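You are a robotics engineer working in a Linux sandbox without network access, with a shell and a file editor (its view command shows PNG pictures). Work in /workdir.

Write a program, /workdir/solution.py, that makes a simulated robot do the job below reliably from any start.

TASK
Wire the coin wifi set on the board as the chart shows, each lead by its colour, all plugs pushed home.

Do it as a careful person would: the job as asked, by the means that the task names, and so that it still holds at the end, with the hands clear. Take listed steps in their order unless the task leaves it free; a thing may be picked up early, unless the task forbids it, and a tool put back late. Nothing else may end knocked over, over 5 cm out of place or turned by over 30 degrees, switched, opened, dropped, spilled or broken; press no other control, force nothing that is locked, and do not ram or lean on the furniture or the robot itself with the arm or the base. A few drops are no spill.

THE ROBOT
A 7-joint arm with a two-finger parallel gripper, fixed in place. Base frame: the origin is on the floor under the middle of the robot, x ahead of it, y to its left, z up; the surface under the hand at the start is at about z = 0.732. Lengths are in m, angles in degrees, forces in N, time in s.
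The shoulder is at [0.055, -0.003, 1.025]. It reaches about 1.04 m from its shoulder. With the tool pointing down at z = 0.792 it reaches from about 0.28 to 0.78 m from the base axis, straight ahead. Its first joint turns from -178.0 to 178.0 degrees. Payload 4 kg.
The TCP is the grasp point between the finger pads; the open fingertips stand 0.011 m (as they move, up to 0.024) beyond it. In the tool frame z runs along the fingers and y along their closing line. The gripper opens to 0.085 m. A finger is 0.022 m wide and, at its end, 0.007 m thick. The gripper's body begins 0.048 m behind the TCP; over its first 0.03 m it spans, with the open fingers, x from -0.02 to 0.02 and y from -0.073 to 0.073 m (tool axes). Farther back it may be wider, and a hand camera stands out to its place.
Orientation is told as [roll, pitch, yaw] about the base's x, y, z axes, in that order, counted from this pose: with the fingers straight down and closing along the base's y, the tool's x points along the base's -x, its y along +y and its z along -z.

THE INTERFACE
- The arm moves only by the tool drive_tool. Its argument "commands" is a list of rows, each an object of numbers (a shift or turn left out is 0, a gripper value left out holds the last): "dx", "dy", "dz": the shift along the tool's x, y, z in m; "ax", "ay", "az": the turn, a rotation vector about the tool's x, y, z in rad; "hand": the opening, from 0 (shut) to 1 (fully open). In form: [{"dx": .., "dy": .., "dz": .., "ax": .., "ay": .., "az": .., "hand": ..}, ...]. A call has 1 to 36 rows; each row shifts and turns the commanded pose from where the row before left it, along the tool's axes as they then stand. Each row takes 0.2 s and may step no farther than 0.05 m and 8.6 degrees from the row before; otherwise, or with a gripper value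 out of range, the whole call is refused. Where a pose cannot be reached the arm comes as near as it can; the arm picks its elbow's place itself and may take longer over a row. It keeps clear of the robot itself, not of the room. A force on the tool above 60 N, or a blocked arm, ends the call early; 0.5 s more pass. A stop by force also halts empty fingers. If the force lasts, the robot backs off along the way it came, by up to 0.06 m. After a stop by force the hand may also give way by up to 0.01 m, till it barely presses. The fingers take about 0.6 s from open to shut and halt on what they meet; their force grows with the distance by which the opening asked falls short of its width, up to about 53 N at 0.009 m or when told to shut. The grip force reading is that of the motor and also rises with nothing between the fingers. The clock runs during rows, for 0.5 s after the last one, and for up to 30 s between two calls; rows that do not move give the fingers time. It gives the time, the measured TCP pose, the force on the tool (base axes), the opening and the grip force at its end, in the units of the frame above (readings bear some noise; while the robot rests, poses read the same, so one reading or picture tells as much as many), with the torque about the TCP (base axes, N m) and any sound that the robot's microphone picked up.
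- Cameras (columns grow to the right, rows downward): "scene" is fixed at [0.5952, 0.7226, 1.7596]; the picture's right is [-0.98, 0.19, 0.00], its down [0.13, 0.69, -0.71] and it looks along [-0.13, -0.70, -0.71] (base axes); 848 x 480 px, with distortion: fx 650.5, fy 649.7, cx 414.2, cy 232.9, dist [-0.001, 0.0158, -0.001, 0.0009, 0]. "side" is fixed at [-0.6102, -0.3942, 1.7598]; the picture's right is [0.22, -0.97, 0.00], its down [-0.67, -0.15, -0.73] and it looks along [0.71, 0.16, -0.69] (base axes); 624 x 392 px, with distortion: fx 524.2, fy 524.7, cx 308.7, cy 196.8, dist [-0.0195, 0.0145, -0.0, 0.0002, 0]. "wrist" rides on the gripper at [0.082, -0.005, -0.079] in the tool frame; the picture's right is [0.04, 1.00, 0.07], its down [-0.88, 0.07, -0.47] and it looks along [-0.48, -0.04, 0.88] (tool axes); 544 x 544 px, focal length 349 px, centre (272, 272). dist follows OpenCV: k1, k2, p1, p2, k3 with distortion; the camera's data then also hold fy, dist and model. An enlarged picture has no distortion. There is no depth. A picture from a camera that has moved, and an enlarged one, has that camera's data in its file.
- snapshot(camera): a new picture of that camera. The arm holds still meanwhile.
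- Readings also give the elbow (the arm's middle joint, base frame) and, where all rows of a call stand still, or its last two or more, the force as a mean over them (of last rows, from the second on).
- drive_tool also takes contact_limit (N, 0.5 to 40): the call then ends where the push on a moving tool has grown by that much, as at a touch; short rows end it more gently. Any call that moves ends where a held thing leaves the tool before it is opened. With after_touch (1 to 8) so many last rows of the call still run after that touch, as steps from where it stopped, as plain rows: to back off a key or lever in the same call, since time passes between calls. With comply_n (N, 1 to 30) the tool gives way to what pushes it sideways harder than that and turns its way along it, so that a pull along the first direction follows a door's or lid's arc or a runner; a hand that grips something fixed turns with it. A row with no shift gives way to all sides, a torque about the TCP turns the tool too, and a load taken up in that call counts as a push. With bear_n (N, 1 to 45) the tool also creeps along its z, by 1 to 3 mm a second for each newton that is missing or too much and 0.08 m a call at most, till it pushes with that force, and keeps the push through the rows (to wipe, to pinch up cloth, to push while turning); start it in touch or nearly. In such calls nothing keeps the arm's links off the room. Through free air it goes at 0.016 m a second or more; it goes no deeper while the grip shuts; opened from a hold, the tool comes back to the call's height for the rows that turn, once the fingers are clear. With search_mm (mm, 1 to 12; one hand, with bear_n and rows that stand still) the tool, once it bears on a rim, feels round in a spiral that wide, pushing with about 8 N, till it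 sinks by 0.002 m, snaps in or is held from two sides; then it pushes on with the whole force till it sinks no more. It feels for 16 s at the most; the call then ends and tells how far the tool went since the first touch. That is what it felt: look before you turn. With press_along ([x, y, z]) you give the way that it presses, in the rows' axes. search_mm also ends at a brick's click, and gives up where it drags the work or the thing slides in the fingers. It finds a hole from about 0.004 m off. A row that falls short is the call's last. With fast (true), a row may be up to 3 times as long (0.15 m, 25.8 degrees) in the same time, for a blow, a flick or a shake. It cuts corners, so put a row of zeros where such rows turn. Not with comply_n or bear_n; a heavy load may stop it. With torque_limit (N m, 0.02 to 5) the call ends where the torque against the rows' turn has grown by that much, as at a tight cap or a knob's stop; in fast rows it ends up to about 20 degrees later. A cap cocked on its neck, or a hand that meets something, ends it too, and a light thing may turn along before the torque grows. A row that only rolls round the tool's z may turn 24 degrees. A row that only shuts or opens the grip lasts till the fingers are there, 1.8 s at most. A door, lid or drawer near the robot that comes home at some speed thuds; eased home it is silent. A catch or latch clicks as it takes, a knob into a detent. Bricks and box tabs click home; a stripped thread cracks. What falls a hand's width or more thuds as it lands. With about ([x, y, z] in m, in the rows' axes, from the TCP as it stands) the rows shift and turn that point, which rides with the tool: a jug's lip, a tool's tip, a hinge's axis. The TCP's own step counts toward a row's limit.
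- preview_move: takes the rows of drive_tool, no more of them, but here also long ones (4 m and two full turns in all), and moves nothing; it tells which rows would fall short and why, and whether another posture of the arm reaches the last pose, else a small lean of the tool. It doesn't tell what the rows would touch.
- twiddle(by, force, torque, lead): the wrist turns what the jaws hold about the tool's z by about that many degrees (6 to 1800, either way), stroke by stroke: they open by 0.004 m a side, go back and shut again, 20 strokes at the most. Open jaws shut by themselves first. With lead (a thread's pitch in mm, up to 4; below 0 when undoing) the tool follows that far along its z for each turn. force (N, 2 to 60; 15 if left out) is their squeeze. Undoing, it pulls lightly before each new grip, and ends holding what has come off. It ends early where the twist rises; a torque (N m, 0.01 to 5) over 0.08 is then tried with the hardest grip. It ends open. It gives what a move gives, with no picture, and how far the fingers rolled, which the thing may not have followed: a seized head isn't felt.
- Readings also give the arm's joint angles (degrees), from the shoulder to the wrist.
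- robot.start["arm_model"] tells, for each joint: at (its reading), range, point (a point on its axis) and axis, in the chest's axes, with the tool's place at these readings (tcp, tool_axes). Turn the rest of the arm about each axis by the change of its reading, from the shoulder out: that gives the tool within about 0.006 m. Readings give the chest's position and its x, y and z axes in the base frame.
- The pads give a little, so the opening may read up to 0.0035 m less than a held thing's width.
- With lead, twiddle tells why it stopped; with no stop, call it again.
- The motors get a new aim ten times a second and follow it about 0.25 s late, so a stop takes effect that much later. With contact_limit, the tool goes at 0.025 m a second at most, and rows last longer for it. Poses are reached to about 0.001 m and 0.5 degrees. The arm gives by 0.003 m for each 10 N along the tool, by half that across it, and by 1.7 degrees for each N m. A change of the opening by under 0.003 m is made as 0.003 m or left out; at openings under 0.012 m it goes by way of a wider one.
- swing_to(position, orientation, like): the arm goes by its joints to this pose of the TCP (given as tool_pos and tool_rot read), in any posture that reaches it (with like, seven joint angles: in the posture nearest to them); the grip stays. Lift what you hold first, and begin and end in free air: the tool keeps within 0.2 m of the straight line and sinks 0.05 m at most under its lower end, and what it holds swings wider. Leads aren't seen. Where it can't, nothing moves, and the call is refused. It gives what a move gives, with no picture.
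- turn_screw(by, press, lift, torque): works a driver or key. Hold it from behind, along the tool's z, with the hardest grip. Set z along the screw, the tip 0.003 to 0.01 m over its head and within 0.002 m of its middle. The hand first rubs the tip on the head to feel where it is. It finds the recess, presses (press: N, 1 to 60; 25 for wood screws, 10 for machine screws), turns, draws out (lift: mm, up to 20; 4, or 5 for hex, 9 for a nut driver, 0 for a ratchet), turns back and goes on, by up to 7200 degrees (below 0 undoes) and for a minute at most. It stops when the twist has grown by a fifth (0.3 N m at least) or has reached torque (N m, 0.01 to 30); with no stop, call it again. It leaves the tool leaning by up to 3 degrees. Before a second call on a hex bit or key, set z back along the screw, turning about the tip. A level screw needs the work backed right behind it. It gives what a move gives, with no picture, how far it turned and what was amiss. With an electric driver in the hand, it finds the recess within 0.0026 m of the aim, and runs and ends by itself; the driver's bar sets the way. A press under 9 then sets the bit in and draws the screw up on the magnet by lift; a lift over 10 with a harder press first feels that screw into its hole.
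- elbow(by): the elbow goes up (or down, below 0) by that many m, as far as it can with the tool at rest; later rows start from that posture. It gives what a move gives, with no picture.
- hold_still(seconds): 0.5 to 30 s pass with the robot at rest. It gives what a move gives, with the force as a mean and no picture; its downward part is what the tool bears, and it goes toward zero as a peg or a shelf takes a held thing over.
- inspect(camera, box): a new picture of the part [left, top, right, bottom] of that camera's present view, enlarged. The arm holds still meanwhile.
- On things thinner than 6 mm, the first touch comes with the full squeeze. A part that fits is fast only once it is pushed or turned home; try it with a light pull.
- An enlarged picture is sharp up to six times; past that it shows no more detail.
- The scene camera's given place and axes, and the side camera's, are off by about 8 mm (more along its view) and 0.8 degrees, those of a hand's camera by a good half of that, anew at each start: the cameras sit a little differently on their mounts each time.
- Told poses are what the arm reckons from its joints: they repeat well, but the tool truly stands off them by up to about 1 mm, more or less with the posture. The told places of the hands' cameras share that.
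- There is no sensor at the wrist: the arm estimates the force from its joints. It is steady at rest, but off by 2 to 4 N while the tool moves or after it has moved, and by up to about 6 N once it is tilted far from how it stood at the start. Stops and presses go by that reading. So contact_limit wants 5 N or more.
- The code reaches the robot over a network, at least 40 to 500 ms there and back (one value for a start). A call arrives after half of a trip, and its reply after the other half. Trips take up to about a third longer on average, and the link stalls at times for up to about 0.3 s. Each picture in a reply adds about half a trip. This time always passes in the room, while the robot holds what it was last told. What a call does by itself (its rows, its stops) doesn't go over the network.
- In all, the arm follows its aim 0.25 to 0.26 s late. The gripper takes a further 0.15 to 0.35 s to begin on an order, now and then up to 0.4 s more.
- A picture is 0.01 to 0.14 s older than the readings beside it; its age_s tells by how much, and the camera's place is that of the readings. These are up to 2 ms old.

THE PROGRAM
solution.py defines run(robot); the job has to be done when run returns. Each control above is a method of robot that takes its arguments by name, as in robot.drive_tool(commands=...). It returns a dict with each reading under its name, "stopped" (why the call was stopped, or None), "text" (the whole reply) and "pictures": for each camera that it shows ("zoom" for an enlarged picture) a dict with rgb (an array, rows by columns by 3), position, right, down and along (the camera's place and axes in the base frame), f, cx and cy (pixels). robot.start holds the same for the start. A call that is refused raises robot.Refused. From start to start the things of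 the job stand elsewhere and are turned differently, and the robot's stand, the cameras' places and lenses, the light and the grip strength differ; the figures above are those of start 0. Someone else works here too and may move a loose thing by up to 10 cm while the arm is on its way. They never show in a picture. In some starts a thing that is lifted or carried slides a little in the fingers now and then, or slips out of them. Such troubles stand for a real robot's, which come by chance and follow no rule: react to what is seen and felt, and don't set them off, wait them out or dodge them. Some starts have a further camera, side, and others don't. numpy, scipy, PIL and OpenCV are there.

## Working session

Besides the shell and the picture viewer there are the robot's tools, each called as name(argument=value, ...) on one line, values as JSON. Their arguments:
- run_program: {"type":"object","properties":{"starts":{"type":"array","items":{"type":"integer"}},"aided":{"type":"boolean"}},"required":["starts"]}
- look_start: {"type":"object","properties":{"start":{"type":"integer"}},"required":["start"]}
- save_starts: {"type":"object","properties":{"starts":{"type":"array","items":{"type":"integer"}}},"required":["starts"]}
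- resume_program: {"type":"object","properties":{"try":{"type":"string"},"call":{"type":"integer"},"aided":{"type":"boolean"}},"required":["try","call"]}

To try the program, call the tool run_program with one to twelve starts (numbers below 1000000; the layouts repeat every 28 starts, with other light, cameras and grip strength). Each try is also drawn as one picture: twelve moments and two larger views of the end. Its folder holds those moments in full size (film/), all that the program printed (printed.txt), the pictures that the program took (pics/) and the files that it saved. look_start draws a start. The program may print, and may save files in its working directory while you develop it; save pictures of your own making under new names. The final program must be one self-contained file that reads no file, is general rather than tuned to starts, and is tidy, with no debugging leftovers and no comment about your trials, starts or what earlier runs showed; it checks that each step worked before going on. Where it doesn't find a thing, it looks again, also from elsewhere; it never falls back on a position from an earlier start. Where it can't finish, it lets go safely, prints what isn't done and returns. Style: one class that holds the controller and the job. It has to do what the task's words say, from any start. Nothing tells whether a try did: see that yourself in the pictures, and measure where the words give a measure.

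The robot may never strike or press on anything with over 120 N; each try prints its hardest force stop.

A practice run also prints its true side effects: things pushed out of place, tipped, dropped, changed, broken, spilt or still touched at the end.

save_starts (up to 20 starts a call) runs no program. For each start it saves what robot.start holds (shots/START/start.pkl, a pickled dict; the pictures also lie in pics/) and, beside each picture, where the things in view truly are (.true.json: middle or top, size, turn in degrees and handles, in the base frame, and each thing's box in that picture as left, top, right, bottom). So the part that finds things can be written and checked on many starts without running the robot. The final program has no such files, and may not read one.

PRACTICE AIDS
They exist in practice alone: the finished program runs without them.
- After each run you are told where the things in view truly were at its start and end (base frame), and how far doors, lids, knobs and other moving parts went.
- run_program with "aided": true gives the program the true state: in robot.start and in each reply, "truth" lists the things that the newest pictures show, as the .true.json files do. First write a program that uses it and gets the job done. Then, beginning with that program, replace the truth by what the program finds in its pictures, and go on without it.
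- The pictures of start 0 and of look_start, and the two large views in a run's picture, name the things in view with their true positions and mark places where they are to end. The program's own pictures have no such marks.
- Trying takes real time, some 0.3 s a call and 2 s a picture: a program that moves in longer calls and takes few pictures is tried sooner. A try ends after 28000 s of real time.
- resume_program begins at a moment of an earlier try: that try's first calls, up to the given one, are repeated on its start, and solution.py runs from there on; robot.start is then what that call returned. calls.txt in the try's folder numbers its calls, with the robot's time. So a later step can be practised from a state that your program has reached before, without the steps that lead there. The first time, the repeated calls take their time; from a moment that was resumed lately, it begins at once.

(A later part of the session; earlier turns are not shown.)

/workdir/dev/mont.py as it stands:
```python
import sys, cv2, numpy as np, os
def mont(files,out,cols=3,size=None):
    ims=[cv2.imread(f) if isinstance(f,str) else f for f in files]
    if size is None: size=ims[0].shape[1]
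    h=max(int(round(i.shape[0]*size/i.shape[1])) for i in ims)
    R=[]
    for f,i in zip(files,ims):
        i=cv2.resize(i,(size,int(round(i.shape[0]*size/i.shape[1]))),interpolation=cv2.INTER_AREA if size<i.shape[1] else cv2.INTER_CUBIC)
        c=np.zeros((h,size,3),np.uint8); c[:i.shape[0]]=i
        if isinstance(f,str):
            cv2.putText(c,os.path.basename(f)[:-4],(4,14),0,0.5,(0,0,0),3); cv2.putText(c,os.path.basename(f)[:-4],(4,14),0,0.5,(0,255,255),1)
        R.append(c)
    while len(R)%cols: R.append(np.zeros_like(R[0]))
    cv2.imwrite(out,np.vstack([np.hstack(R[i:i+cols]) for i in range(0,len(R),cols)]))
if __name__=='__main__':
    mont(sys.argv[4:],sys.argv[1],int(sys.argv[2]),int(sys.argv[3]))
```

```bash
cd /workdir && cat parts/p5_plan.py parts/p6_job.py dev/off.py
```

```text
    # ------------------------------------------------------------------ planning

    def relief(self, points):
        """The height of everything rigid under these points: board, seated plugs, chart, cans and bottles."""
        x, y, _ = self.local(points).T
        beside = np.maximum(np.clip(3 * (y - 0.085), 0, 0.3), 0.12 * (abs(x) > 0.47))
        height = np.maximum(self.floor(points), self.origin[2] + beside)
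        for socket in self.seated:
            near = np.linalg.norm(points[:, :2] - self.sockets[socket][:2], axis=1) < 0.013
            height[near] = self.sockets[socket][2] + BODY + BOOT + 0.005
        return height

    def hand_points(self, opening):
        """Points on the surface of the fingers, and of the rest of the hand."""
        groups = [], []
        for box in self.hand_boxes(opening):
            finger = box[2, 1] > 0
            lines = [np.linspace(low, high, 2 + int((high - low) / (0.008 if finger else 0.02))) for low, high in box]
            grid = np.array(list(itertools.product(*lines)))
            groups[not finger].append(grid[(grid[..., None] == box).any((1, 2))])
        return [np.vstack(group) for group in groups]

    def clutter(self, p, R, opening, points):
        """What it costs that the hand meets these points of loose leads on its way down to a pose."""
        boxes = np.vstack([self.hand_boxes(opening), [[(-0.011, 0.011), (-opening / 2, opening / 2), (-0.03, 0.0235)]]])
        inside = np.zeros((len(points), len(boxes)), bool)
        for rise in (0, 0.01, 0.025):
            local = ((points - p - rise * Z) @ R)[:, None]
            inside |= ((local > boxes[..., 0] - MM) & (local < boxes[..., 1] + MM)).all(-1)
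        fingers = boxes[:, 2, 1] > 0
        return 3 * min(1, inside[:, fingers].any(1).sum() / 25) + min(1, inside[:, ~fingers].any(1).sum() / 200)

    def strain(self, p, R, roll, rest):
        """What a pose costs for nearness to the arm's limits and to rigid things; infinite if it is barred."""
        (joints, _), reach = self.postures(p, R)
        points = p + rest @ R.T
        room = (points[:, 2] - self.relief(points)).min()
        if not 0.25 < reach < 0.728 or joints[5] > 118 or room < 0.004:
            return np.inf
        excess = np.array([(0.29 - reach) / 0.04, (reach - 0.69) / 0.04, (joints[5] - 100) / 18, (0.016 - room) / 0.015,
                           (abs(roll) - 120) / 90])
        return (np.maximum(excess, 0) ** 2).sum()

    def rolls(self, p, R):
        roll = self.roll(p, R)[1]
        return [value for value in (roll, roll - 360 * np.sign(roll)) if abs(value) < 200]

    def holds(self, plug):
        """The ways to take a plug by the rear of its body, with the tool at a slant to it."""
        width, thickness = np.array(PLUGS[plug.kind][:2]) * MM * self.scale
        axis, level = plug.axis, unit(np.cross(Z, plug.axis))
        lines = [turn(axis, angle) @ level for angle in range(-60, 91, 30)] + [plug.axes[:, 1], plug.axes[:, 2]]
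        for k, line in enumerate(lines):
            if abs(line[2]) > 0.6 or any(abs(line @ other) > 0.997 for other in lines[:k]):
                continue
            skew = 0.0 if plug.kind in ROUND else np.arccos(min(1, abs(line @ plug.axes[:, 1])))
            edgewise = skew > np.arctan2(thickness, width)
            gap, depth, skew = (thickness, width, np.pi / 2 - skew) if edgewise else (width, thickness, skew)
            for side, slant, way in itertools.product((1, -1), np.radians(np.arange(30, 81, 5)), (1, -1)):
                up = side * np.cross(axis, line)
                z, ahead = axis * np.cos(slant) - up * np.sin(slant), axis * np.sin(slant) + up * np.cos(slant)
                if z[2] < -0.45:
                    heel = plug.middle + axis * (BODY * self.scale / 2 - 0.003 - 0.022 * np.sin(slant)) - up * (depth / 2 - MM)
                    yield Record(p=heel + 0.011 * ahead - 0.0235 * z, R=np.stack([np.cross(way * line, z), way * line, z], 1),
                                 up=up, gap=gap, edgewise=edgewise, slant=np.degrees(slant),
                                 span=gap * np.cos(skew) + depth * np.sin(skew),
                                 cost=((np.degrees(slant) - 47) / 35) ** 2 + (2.2 * skew) ** 2)

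    def seat(self, plug, hold, socket, swerve):
        """The tool's pose with the held plug home, the tool leaning back toward the robot and swerved about the socket."""
        up = -turn(Z, swerve) @ self.axes[:, 1]
        change = np.stack([-Z, up, np.cross(-Z, up)], 1) @ np.stack([plug.axis, hold.up, np.cross(plug.axis, hold.up)])
        return self.sockets[socket] + BODY * self.scale / 2 * Z + change @ (hold.p - plug.middle), change @ hold.R

    def options(self, plug, socket, leads):
        """All pairs of a hold and a seat that seem free and within reach, the best first."""
        own = (leads[plug.colour] - plug.middle) @ plug.axes
        body = (own[:, 0] > -0.04) & (own[:, 0] < 0.03) & (np.hypot(own[:, 1], own[:, 2]) < 0.018)
        points = np.vstack([leads[plug.colour][~body]] + [lead for colour, lead in leads.items() if colour != plug.colour])
        points = np.unique(np.round(points / 0.003), axis=0) * 0.003
        local = (points - plug.middle) @ plug.axes
        half = np.array(PLUGS[plug.kind][:2]) * MM / 2 + MM
        points = points[(abs(local) > [0.027, *half]).any(1)]
        near = points[np.linalg.norm(points - plug.middle, axis=1) < np.where(points[:, 2] > self.origin[2] + 0.02, 0.2, 0.05)]
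        rest, found = self.hand_points(0.025)[1], []
        fingers = self.hand_points(0.0)[0]
        for hold in self.holds(plug):
            starts = [(self.strain(hold.p, hold.R, roll, rest), roll) for roll in self.rolls(hold.p, hold.R)]
            if not np.isfinite(starts[0][0]):
                continue
            openings = []
            for margin, cost in ((0.009, 0.0), (0.005, 0.3)):
                spread = (hold.span + margin) / 2 * Y
                tips = hold.p + np.vstack([fingers[fingers[:, 1] >= 0] + spread, fingers[fingers[:, 1] <= 0] - spread]) @ hold.R.T
                room = (tips[:, 2] - self.relief(tips)).min()
                if room > -2.5 * MM:
                    cost += self.clutter(hold.p, hold.R, hold.span + margin, near) + max(0, -MM - room) / MM
                    openings.append((cost, hold.span + margin, room))
            if not openings:
                continue
            hold.clutter, hold.opening, hold.room = min(openings)
            for swerve in range(-75, 76, 25) if plug.kind in ROUND else (-90, 90) if hold.edgewise else (0,):
                p, R = self.seat(plug, hold, socket, swerve)
                for (start, roll0), roll1 in itertools.product(starts, self.rolls(p, R)):
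                    cost = hold.cost + hold.clutter + start + self.strain(p, R, roll1, rest)
                    if np.isfinite(cost):
                        found.append(Record(plug=plug, socket=socket, hold=hold, p=p, R=R, rolls=(roll0, roll1), swerve=swerve,
                                            cost=cost + (swerve / 110) ** 2 + ((roll1 - roll0) / 260) ** 2))
        return sorted(found, key=lambda option: option.cost)

    def tow(self, plug, socket, other):
        """A way point that leaves the lead's other plug well out on the table, and what that way costs."""
        start, goal = self.local(plug.middle)[:2], self.local(self.sockets[socket])
        tail = self.local(other.middle - 0.02 * other.axis)[:2]
        reach = LENGTHS[plug.colour] - 0.045 - goal[2]
        vias = np.array([(start + goal[:2]) / 2] + [(x, y) for x in np.clip(goal[0] + np.arange(-0.2, 0.21, 0.04), -0.36, 0.38)
                                                    for y in (-0.14, -0.19, -0.24)])
        ends = np.tile(tail, (len(vias), 1))
        for a, b in ((start, vias), (vias, goal[:2])):
            for t in np.linspace(0, 1, 30):
                pull = a + t * (b - a) - ends
                ends += unit(pull) * np.maximum(np.linalg.norm(pull, axis=1, keepdims=True) - reach, 0)
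        length = np.linalg.norm(vias - start, axis=1) + np.linalg.norm(vias - goal[:2], axis=1)
        slack = 1 - np.linalg.norm(ends - goal[:2], axis=1) / reach
        cost = length + np.linalg.norm(ends - tail, axis=1) + (np.maximum(ends[:, 1] + 0.14, 0) / 0.05) ** 2 + 2 * slack ** 2
        return cost.min(), vias[cost.argmin()] if cost.argmin() else None

    def carry_route(self, option, via):
        """Poses that lead the held plug from where it lies to just over its socket, as low as is safe."""
        hold, plug = option.hold, option.plug
        tip = (plug.middle + (BODY / 2 + PLUGS[plug.kind][5] * MM) * self.scale * plug.axis - hold.p) @ hold.R
        hover = option.p + (PLUGS[plug.kind][5] * MM + 0.012) * Z
        level = max(hover[2], hold.p[2] + 0.04)
        corners = [hold.p] + ([] if via is None else [self.place(*via, 0)]) + [hover - 0.06 * self.axes[:, 1]]
        corners = np.array(corners) * [1, 1, 0] + level * Z
        poses = [(corners[0], hold.R)] + self.route(corners, hold.R, option.rolls[0], option.R, option.rolls[1], 0.018, 6)
        poses += [(corners[-1] + t * (hover - corners[-1]), option.R) for t in (0.25, 0.5, 0.75, 1)]
        points = np.vstack(self.hand_points(hold.gap) + [tip + 0.006 * np.vstack([np.eye(3), -np.eye(3)])])
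        lifts = np.array([max(0, (self.relief(q) - q[:, 2]).max() + 0.006) for q in (p + points @ R.T for p, R in poses)])
        apart = abs(np.subtract.outer(np.arange(len(poses)), np.arange(len(poses))))
        lifts = (lifts - 0.008 * np.maximum(apart - 1, 0)).max(1)
        return [(p + lift * Z, R) for (p, R), lift in zip(poses, lifts)] + [(hover, option.R)]

    def choose(self, options, via):
        """The best option whose whole way the arm can follow."""
        while options:
            option = min(options, key=lambda option: option.cost)
            if option.cost > 9:
                break
            hold, option.route = option.hold, self.carry_route(option, via)
            above = hold.p * [1, 1, 0] + (self.origin[2] + 0.17) * Z
            way = self.route([self.p, above], self.R, self.present_roll(), hold.R, option.rolls[0])
            way += [(hold.p, hold.R)] * 4 + option.route + [(option.p - 0.004 * Z, option.R)]
            if self.reachable(way):
                return option
            options = [other for other in options if other is not option]
            for other in options:
                other.cost += 0.6 * (np.abs(np.subtract(other.rolls, option.rolls)).max() < 35)
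        return None

    # ------------------------------------------------------------------ handling a plug

    def rise(self):
        if self.p[2] < self.origin[2] + 0.17:
            self.move(self.p * [1, 1, 0] + (self.origin[2] + 0.19) * Z)

    def pick(self, option, views):
        """Takes the plug; gives its middle and axes in the tool's frame."""
        hold, plug = option.hold, option.plug
        self.grip(hold.opening)
        if not self.travel(hold.p * [1, 1, 0] + (self.origin[2] + 0.17) * Z, hold.R, option.rolls[0]):
            raise Setback("the hand can't be turned to the plug")
        if not self.align(hold.p + 0.025 * Z, hold.R):
            raise Setback("the plug is out of reach")
        view = self.picture(plug.middle, 0.07)
        upright = abs(plug.axes[2])
        seen = self.snap_outline([view], [self.tint(view, plug.colour)], plug, (2.5, 1.5, 0.8, 0.8),
                                 np.r_[1.5 - 1.4 * upright, 0.003, 0.003, 0.003])
        self.debug("pre", view, seen, plug)
        if seen.fit < 0.3 or np.linalg.norm(seen.middle - plug.middle) > 0.004:
            raise Setback("the plug has moved")
        shift = hold.R[:, 1] * ((seen.middle - plug.middle) @ hold.R[:, 1])
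        p, middle = hold.p + shift, plug.middle + shift
        self.align(p + 0.006 * Z, hold.R)
        if hold.room < 0.003:
            self.move(self.p - 0.012 * Z, step=0.002, contact_limit=6)
            if self.p[2] > p[2] + 0.0035:
                raise Setback("something lies under the fingers")
            p = p * [1, 1, 0] + max(self.p[2] + 0.0006, p[2] - 0.001) * Z
        self.move(p, hold.R, step=0.003)
        middle = (middle - self.p) @ hold.R * [1, 0, 1]
        self.grip(0.0)
        axis, up = plug.axis @ hold.R, hold.up @ hold.R
        across = up if hold.edgewise else Y
        held = Record(colour=plug.colour, kind=plug.kind, middle=middle, axes=np.stack([axis, across, np.cross(axis, across)], 1))
        self.debug("grip", hold, held)
        if abs(self.width - hold.gap) > 0.0014:
            self.grip(hold.opening)
            raise Setback("the plug is not properly in the fingers")
        return held

    def in_hand(self, held):
        """The held plug as the wrist camera now sees it, in the tool's frame."""
        plug = Record(colour=held.colour, kind=held.kind, middle=self.p + self.R @ held.middle, axes=self.R @ held.axes)
        view = self.picture(plug.middle, 0.07)
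        closing = abs(held.axes[1])
        plug = self.snap_outline([view], [self.tint(view, plug.colour)], plug, (4, 3, 2, 1.2, 0.8, 0.8),
                                 np.r_[0.6, 0.3, 0.3, 0.002 + 0.02 * closing])
        self.debug("hand", view, plug, held)
        return Record(colour=held.colour, kind=held.kind, middle=(plug.middle - self.p) @ self.R, axes=self.R.T @ plug.axes, fit=plug.fit)

    def press(self, tip, mouth, length):
        """Pushes the plug down from just over the mouth; tells whether it went in to its stop."""
        rest, given, depths, loads = self.force, np.zeros(3), [], []
        shift, start = -0.006 * Z, self.p
        while len(depths) < 20:
            stopped = not self.move(self.p + shift, step=0.0021)
            given += shift
            load = self.force - rest
            depths.append(mouth[2] - (self.p + self.R @ tip)[2])
            loads.append(load[2])
            stuck = len(depths) > 2 and depths[-1] - depths[-3] < 0.55 * MM and loads[-1] > loads[-3] + 5
            deep = depths[-1] > length - 0.0022
            if stopped or loads[-1] > 44 or depths[-1] > length + 0.004:
                break
            if (stuck and deep and loads[-1] > 26) or (depths[-1] < 0.002 and loads[-1] > 16) or (stuck and depths[-1] < 0.003):
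                break
            shift = -0.003 * Z + np.clip(load * [1, 1, 0] / 6000, -MM, MM)
        self.debug("press", depths, loads, self.p - start)
        self.move(self.p - given + (self.p - start), step=0.004)
        return stuck and deep

    def insert(self, held, option):
        """Pushes the held plug home, feeling round for the opening if it lands on the rim."""
        length, mouth = PLUGS[held.kind][5] * MM * self.scale, self.sockets[option.socket]
        tip = held.middle + (BODY * self.scale / 2 + length) * held.axes[:, 0]
        R = spin(np.cross(option.R @ held.axes[:, 0], -Z)) @ option.R
        ahead, aside = unit(R[:, 2] * [1, 1, 0]), R[:, 1]
        for a, b in ((0, 0), (-1, 0), (1, 0), (0, 1), (0, -1), (-2, 0), (2, 0), (-1, 1), (1, 1), (1, -1), (-1, -1)):
            if not self.align(mouth + 1.6 * MM * (a * ahead + b * aside) + 0.003 * Z - R @ tip, R):
                return False
            if self.press(tip, mouth, length):
                return True
            self.move(self.p + max(0.0, mouth[2] + 0.003 - (self.p + self.R @ tip)[2]) * Z)
        return False

    def withdraw(self, opening):
        """Lets go of a seated plug and slides the fingers out from under its cable."""
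        self.grip(opening)
        lean = self.roll(self.p, self.R)[0]
        self.drive(self.rows([(self.p - back * self.R[:, 2], spin(-share * lean) @ self.R)
                              for back, share in ((0.03, 0.12), (0.11, 0.45))], 0.012))
        self.rise()

    def put_back(self, option):
        self.move(self.p + 0.02 * Z)
        self.drive(self.rows(option.route[::-1] + [(option.hold.p + 0.02 * Z, option.hold.R)], 0.025))
        self.move(option.hold.p + 0.002 * Z, option.hold.R, contact_limit=6)
        self.grip(option.hold.opening + 0.004)

    def loose_plugs(self, colour):
        """The plugs of a lead that are not in a socket, and the points of all leads round them."""
        free = [socket for socket in CHART[colour] if socket not in self.seated]
        kinds = sorted({SOCKETS[socket][2] for socket in free})
        for extent in ([self.extents.pop(colour)] if colour in self.extents else []) + [(-0.33, 0.33)]:
            views, leads = self.survey(*extent)
            for other in CHART:
                if other not in self.extents and extent[1] - extent[0] > 0.6 and not self.seated & set(CHART[other]):
                    ends = self.spot_plugs(views, other, [SOCKETS[CHART[other][0]][2]], leads[other])[:2]
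                    if len(ends) == 2:
                        self.extents[other] = sorted(self.local(plug.middle)[0] for plug in ends)
            plugs = [plug for plug in self.spot_plugs(views, colour, kinds, leads[colour])
                     if all(np.linalg.norm(plug.middle - self.sockets[socket] - 0.02 * Z) > 0.025 for socket in self.seated)]
            plugs = plugs[:len(free)]
            self.debug("survey", views, leads, plugs)
            if len(plugs) == len(free) and plugs[-1].score > 0.72:
                break
        return plugs, leads

    def connect(self, colour, patience):
        """Brings one more plug of this lead home."""
        free = [socket for socket in CHART[colour] if socket not in self.seated]
        plugs, leads = self.loose_plugs(colour)
        pairs = []
        for plug, socket in itertools.product(plugs, free):
            if plug.kind == SOCKETS[socket][2]:
                other = next((other for other in plugs if other is not plug), None)
                cost = 4 * max(0, 0.88 - plug.score) + sum(np.linalg.norm(plug.middle - spot) < 0.01 for spot in self.failed)
                if other is not None:
                    cost += self.tow(plug, socket, other)[0]
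                    cost += min([9] + [option.cost for option in self.options(self.laid_flat(plug), socket, leads)[:1]])
                pairs.append(Record(cost=cost, plug=plug, socket=socket, other=other))
        if not pairs:
            raise Setback("no loose plug is in sight")
        pair = min(pairs, key=lambda pair: pair.cost)
        self.failed.append(pair.plug.middle)
        plug, views = self.measure(pair.plug)
        self.debug("measure", views, plug, pairs)
        if plug.fit < 0.4:
            raise Setback("what seemed a plug is none")
        socket = pair.socket if SOCKETS[pair.socket][2] == plug.kind else next(s for s in free if s != pair.socket)
        for name, points in leads.items():
            close = self.trace(views, name)
            leads[name] = np.vstack([points[np.linalg.norm(points - plug.middle, axis=1) > 0.04],
                                     close[np.linalg.norm(close - plug.middle, axis=1) <= 0.04]])
        options = [option for option in self.options(plug, socket, leads) if option.hold.clutter < patience]
        option = self.choose(options, None if pair.other is None else self.tow(plug, socket, pair.other)[1])
        self.debug("plan", plug, socket, leads, options, option)
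        if option is None:
            raise Setback("there is no way to take the plug")
        held = self.pick(option, views)
        self.in_hand(held)
        self.drive(self.rows(option.route, 0.02) + [{}, {}])
        if self.width < option.hold.gap - 0.004:
            self.grip(0.025)
            raise Setback("the plug slipped out of the fingers")
        self.in_hand(held)
        if not self.insert(held, option):
            self.put_back(option)
            raise Setback("the plug did not go in")
        self.withdraw(option.hold.gap + 0.009)
        self.failed.pop()
        self.seated.add(socket)
        x = self.local(self.sockets[socket])[0]
        if pair.other is not None:
            x += np.clip(self.local(pair.other.middle)[0] - x, 0.12 - LENGTHS[colour], LENGTHS[colour] - 0.12)
        self.extents[colour] = (x, x)
        self.debug("seated", socket)

    # ------------------------------------------------------------------ the job

    def work(self):
        if not self.find_board():
            print("Not done: the board was not found.")
            return
        setbacks = dict.fromkeys(CHART, 0)
        while True:
            pending = [colour for colour in CHART if not self.seated >= set(CHART[colour]) and setbacks[colour] < 3]
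            if not pending:
                break
            colour = min(pending, key=setbacks.get)
            try:
                self.connect(colour, 1.5 + 2 * setbacks[colour])
            except Setback as reason:
                print(f"The {colour} lead: {reason}.")
                self.debug("setback", colour, reason)
                setbacks[colour] += 1
                self.rise()
        for colour, sockets in CHART.items():
            for socket in set(sockets) - self.seated:
                print(f"Not done: the {colour} lead is not in {socket}.")


def run(robot):
    Wiring(robot).work()
import sys,os,glob,pickle,time,types
sys.path.insert(0,'/workdir/dev')
import numpy as np,cv2
from mont import mont
np.set_printoptions(suppress=True,linewidth=200,precision=3)
src=''.join(open(f).read() for f in sorted(glob.glob('/workdir/parts/p*.py')))
open('/workdir/dev/main.py','w').write(src)
from main import *
def make(start):
    r=types.SimpleNamespace(start=start); return Wiring(r)
PAL=dict(white=(255,255,255),orange=(0,140,255),red=(0,0,255),green=(0,255,0),purple=(255,0,200),yellow=(0,255,255),blue=(255,80,0))
def loadd(i):
    D=pickle.load(open(f'/workdir/dev/d{i}.pkl','rb')); w=make(D['start']); w.__dict__.update(D['state']); return w,D
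def maskim(v):
    im=(v.rgb[:,:,::-1].mean(-1,keepdims=True).repeat(3,-1)*0.35).astype(np.uint8)
    for c,m in v.masks.items(): im[m>0.5]=PAL[c]
    return im
def drawplug(w,v,p,im=None):
    im=v.rgb[:,:,::-1].copy() if im is None else im
    for x in w.project(v,w.silhouette(v,p)[0]): cv2.circle(im,tuple((x*4).astype(int)),5,(0,0,0),-1,cv2.LINE_AA,2)
    h=cv2.convexHull(w.project(v,p.middle+w.scale*w.shapes[p.kind][3]@p.axes.T).astype(np.int32)); cv2.polylines(im,[h],True,(0,0,255),1)
    return im
```

View /workdir/start0/pics/000_scene.png

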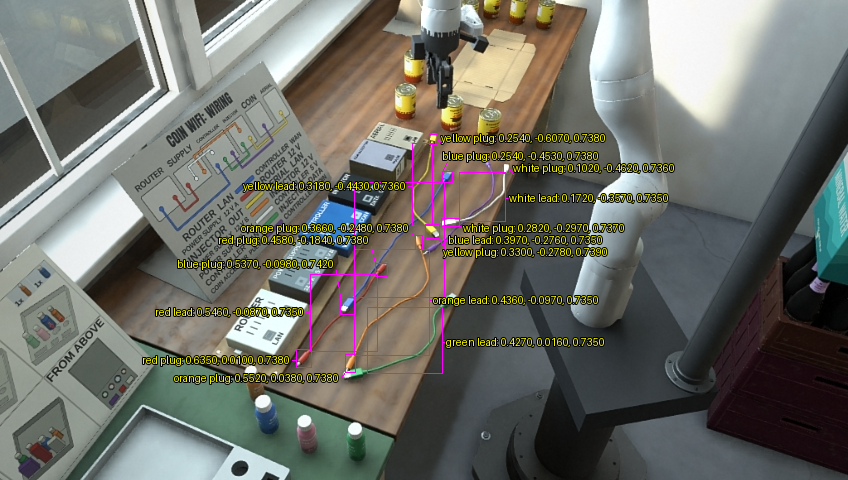

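```bash
cd /workdir && cat dev/t_collect.py dev/o_spot.py dev/o_fit.py dev/mont.py; ls runs; cat dev/e3.py | head -60
```

```text
import pickle, time
class Dev(Wiring):
    def go(s):
        t0=time.time(); D=dict(start=s.robot.start)
        def pr(t): print(t,round(time.time()-t0,1),s.reply['time'],s.joints,s.p,s.reply['stopped'],[k for k in s.reply if 'reach' in k])
        print('wall',time.time())
        views=[s.view(p) for p in s.robot.start['pictures'].values()]
        print(s.spot_board(views),s.origin,s.scale)
        s.drive([dict(hand=0.3)])
        s.look(s.place(0,-0.05,0),s.place(0,-0.2,0.6)); pr('over')
        views.append(s.picture()); D['over']=views[-1]
        print(s.spot_board(views),s.origin,s.scale); D['board']=(s.origin,s.axes,s.scale)
        names=list(DEVICES); D['cal']=[]
        for k in range(3):
            pair=names[2*k:2*k+2]; x=np.mean([DEVICES[n][0] for n in pair])*MM*s.scale
            for side,back in ((-1,0.03),(0,0.14),(1,0.03)):
                s.look(s.place(x,0,0.045),s.place(x+0.11*side,-back,0.33),side*30*(-1)**k); pr('cal')
                D['cal'].append((None,s.picture()))
                for n in pair: D['cal'].append((n,s.picture(s.place(DEVICES[n][0]*MM*s.scale,0,DEVICES[n][3]*MM),0.17)))
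        D['sur']=[]
        for x,y,ex,ey in ((0.28,-0.17,0.36,-0.12),(0.2,-0.17,0.18,-0.25),(0,-0.17,0,-0.08),(-0.2,-0.17,-0.18,-0.25),(-0.28,-0.17,-0.36,-0.12)):
            s.look(s.place(x,y,0),s.place(ex,ey,0.44)); pr('sur'); D['sur'].append(s.picture())
        D['truth']=s.robot.snapshot(camera='scene').get('truth')
        D['close']=[]
        T=[t for t in D['truth'] if 'plug' in t['name']]; T.sort(key=lambda t:np.array(t['centre'])@s.axes[:,0])
        for t in T:
            c=np.array(t['centre']); vs=[]
            for side in (-1,1):
                s.look(c,c+s.axes@[0.09*side,0.02,0.27]); pr('close'); vs.append(s.picture(c,0.08))
            D['close'].append((t,vs))
        pickle.dump(D,open('data.pkl','wb')); print('wall',time.time())
def run(robot): Dev(robot).go()
from off import *
ims=[]
for i in (1,2,12,15,20):
    w,D=loadd(i); V=[w.paint(v) for v in D['sur']]; im=[maskim(V[1]),maskim(V[3])]
    for c in CHART:
        t=time.time(); P=w.trace(V,c); t1=time.time(); L=w.spot_plugs(V,c,sorted({SOCKETS[s][2] for s in CHART[c]}),P); o=''
        T=[t for t in D['truth'] if t['name']==c+' plug']
        for p in L:
            o+=f' | {p.kind} {p.score:.2f}'
            ce=p.middle+p.axis*(PLUGS[p.kind][5]-9)/2000
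            for tt in T:
                if np.linalg.norm(tt['centre']-ce)<0.02: o+=f" {((ce-tt['centre'])*1000).round().astype(int)} {(np.degrees(np.arctan2(p.axis[1],p.axis[0]))-tt['yaw']-90+180)%360-180:.0f} {np.degrees(np.arcsin(p.axis[2]))+90-tt['tilt']:.0f}"
            for v,m in zip((V[1],V[3]),im):
                a,b=w.project(v,np.array([p.middle,p.middle+0.04*p.axis])).astype(int); cv2.arrowedLine(m,tuple(a),tuple(b),PAL[c],1)
        print(i,c,len(P),f'{t1-t:.1f} {time.time()-t1:.1f}',o)
    if i in (2,12,20): ims+=[m[:370] for m in im]
mont(ims,'pics/a.png',3,500)
from off import *
ims=[]; rs=np.random.default_rng(1)
for i in (1,2,12,15,20):
    w,D=loadd(i)
    for tt,V in D['close']:
        c=tt['name'].split()[0]; a=turn(Z,tt['yaw']+90)@turn(Y,90-tt['tilt'])@X
        g=Record(colour=c,middle=np.array(tt['centre'])+rs.normal(0,.0015,3)+[0,0,.002],axis=unit(a+rs.normal(0,.06,3)))
        t=time.time(); p=w.fit_plug(V,g,sorted({SOCKETS[s][2] for s in CHART[c]})); ce=p.middle+p.axis*(PLUGS[p.kind][5]-9)/2000
        print(i,c,p.kind,f"fit {p.fit:.2f} {((ce-tt['centre'])*1000).round(1)} yaw {(np.degrees(np.arctan2(p.axis[1],p.axis[0]))-tt['yaw']-90+180)%360-180:.1f} pitch {np.degrees(np.arcsin(p.axis[2]))+90-tt['tilt']:.1f} ({tt['tilt']}) roll {np.degrees(np.arcsin(p.axes[2,1])):.0f}",tt['size'][2])
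        if i in (1,20) and c!='red': ims+=[drawplug(w,v,p)[90:450,90:450] for v in V[:1]]
print(time.time()-t)
mont(ims,'pics/a.png',6,300)
import sys, cv2, numpy as np, os
def mont(files,out,cols=3,size=None):
    ims=[cv2.imread(f) if isinstance(f,str) else f for f in files]
    if size is None: size=ims[0].shape[1]
    h=max(int(round(i.shape[0]*size/i.shape[1])) for i in ims)
    R=[]
    for f,i in zip(files,ims):
        i=cv2.resize(i,(size,int(round(i.shape[0]*size/i.shape[1]))),interpolation=cv2.INTER_AREA if size<i.shape[1] else cv2.INTER_CUBIC)
        c=np.zeros((h,size,3),np.uint8); c[:i.shape[0]]=i
        if isinstance(f,str):
            cv2.putText(c,os.path.basename(f)[:-4],(4,14),0,0.5,(0,0,0),3); cv2.putText(c,os.path.basename(f)[:-4],(4,14),0,0.5,(0,255,255),1)
        R.append(c)
    while len(R)%cols: R.append(np.zeros_like(R[0]))
    cv2.imwrite(out,np.vstack([np.hstack(R[i:i+cols]) for i in range(0,len(R),cols)]))
if __name__=='__main__':
    mont(sys.argv[4:],sys.argv[1],int(sys.argv[2]),int(sys.argv[3]))
003_start0
004_start0
005_start0
006_start0
007_start1
007_start12
007_start15
007_start17
007_start2
007_start20
O=np.array([0.51303769,-0.28613906,0]); ang=np.radians(-122.0); U0=np.array([np.cos(ang),np.sin(ang),0]); N0=np.cross([0,0,1],U0)
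U=Rz(-0.6)@U0; N=np.cross([0,0,1],U); Z=np.array([0,0,1.])
def S(x,y,z): return O+U0*x/1000+N0*y/1000+Z*z
SOCK=dict(rlan=S(-315,13.5,.7745),r12=S(-251,13,.7745),sa=S(-183.7,16,.784),s5=S(-142.4,15.5,.784),sb=S(-101,15,.784),wan=S(-41.3,.7,.7717),lan=S(0,.3,.7717),coin=S(41.4,0,.7717),c5=S(-29,49,.7717),data=S(101.5,-1,.7707),out=S(145,-1.4,.7707),i12=S(123.8,47.2,.7707),pulse=S(232.4,-.3,.7935),alan=S(338.3,-5.2,.778))
def frame(a,up,th):
    th=np.radians(th); z=a*np.cos(th)-up*np.sin(th); x=-a*np.sin(th)-up*np.cos(th)
    return np.stack([x,np.cross(z,x),z],1)
class E(B):
    def still(s,n=2,**kw): return s.take(s.r.drive_tool(commands=[kw]+[{}]*n))
    def fine(s,p,R):
        for i in range(4):
            if np.linalg.norm(s.p-p)<0.0004: break
            s.take(s.r.drive_tool(commands=s.rows(p,R)+[{}]))
    def shots(s,name,P,w=60):
        for c in ['scene']:
            x,y=proj(s.r.start['pictures'][c],P); s.zoom(name+'_'+c,[x-w*1.3,y-w,x+w*1.3,y+w*0.6],c)
    def pr(s,t,ref=None):
        o=s.o; print(t,o['time'],o['joint angles'],o['gripper_width'],o['wrist_force'],o['stopped'],{k:o[k] for k in o if 'reach' in k or 'sound' in k})
    def pick(s,name,c,yaw,L,half,th,tz=0.732):
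        a=Rz(yaw+90)@[1,0,0]; R=frame(a,Z,th); c=np.array([c[0],c[1],tz+half])
        rear=c-a*(L/2-0.009); corner=rear+a*0.002; corner[2]=tz+0.001
        p=corner-R@[0.011,0,0.0225]
        s.go(s.p+[0,0,max(0,0.9-s.p[2])],s.R)
        s.swing(p+Z*0.12,R,[np.degrees(np.arctan2(p[1],p[0])),30,0,100,0,50,0]); s.pr('swing')
        s.go(p+Z*0.02,R,hand=0.32); s.still(); s.fine(p+Z*0.02,R); s.snap(name+'_0pre')
        s.go(p-Z*0.004,R,contact_limit=6); s.pr('touch'); print('dz',(s.p-p)*1000)
        s.go(s.p+Z*0.0015,R); s.pr('up'); print('dz',(s.p-p)*1000)
        s.still(hand=0); s.pr('shut'); s.shots(name+'_1grasp',c)
        tip=s.R.T@(c+a*L/2-s.p); tip[1]=0
        s.go(s.p+Z*0.08,R); s.pr('lift'); s.zoom(name+'_2hand',[272-80,272-20,272+80,272+140])
        return tip
    def insert(s,name,tip,sock,th,off=(0,0)):
        R=frame(-Z,-N,th); p=sock-R@tip+U*off[0]+N*off[1]
        s.go(p+Z*0.04,R,step=0.025,ang=6); s.pr('carry')
        s.go(p+Z*0.004,R); s.still(); s.fine(p+Z*0.004,R); s.pr('hover'); s.snap(name+'_3hover'); s.zoom(name+'_4hoverz',[272-80,272-20,272+80,272+140]); s.shots(name+'_5hover',sock)
        f0=np.array(s.o['wrist_force']); M=np.stack([U,N,Z])
        for i in range(30):
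            d=R.T@(-Z*0.001); o=s.take(s.r.drive_tool(commands=[dict(dx=d[0],dy=d[1],dz=d[2])])); f=M@(o['wrist_force']-f0)
            print(i,(M@(s.p+s.R@tip-sock)*1000).round(1),f.round(1),o['stopped'],[l for l in o['text'].split('\n') if 'sound' in l or 'click' in l])
            if f[2]>28: break
        s.zoom(name+'_6in',[272-80,272-20,272+80,272+140])
        s.go(s.p+Z*0.004,s.R); s.pr('relax')
        s.still(hand=0.32); s.go(s.p-0.06*s.R[:,2],s.R); s.pr('back'); s.snap(name+'_7after'); s.shots(name+'_8after',sock,100)
def run(robot):
    s=E(robot)
    tip=s.pick('a',[0.254,-0.453],144,0.044,0.006,55); s.insert('a',tip,SOCK['wan'],55)
    s.go(s.p+Z*0.15,s.R)
    T=robot.snapshot(camera='scene')['truth']; print([t for t in T if t['name'] in('blue plug','red plug')])
    t=[t for t in T if t['name']=='red plug'][1]
    tip=s.pick('b',t['centre'],t['yaw'],0.041,0.0055,55); s.insert('b',tip,SOCK['sa'],55)
    s.go(s.p+Z*0.15,s.R)
    T=robot.snapshot(camera='scene')['truth']; print([t for t in T if t['name'] in('blue plug','red plug')])
```

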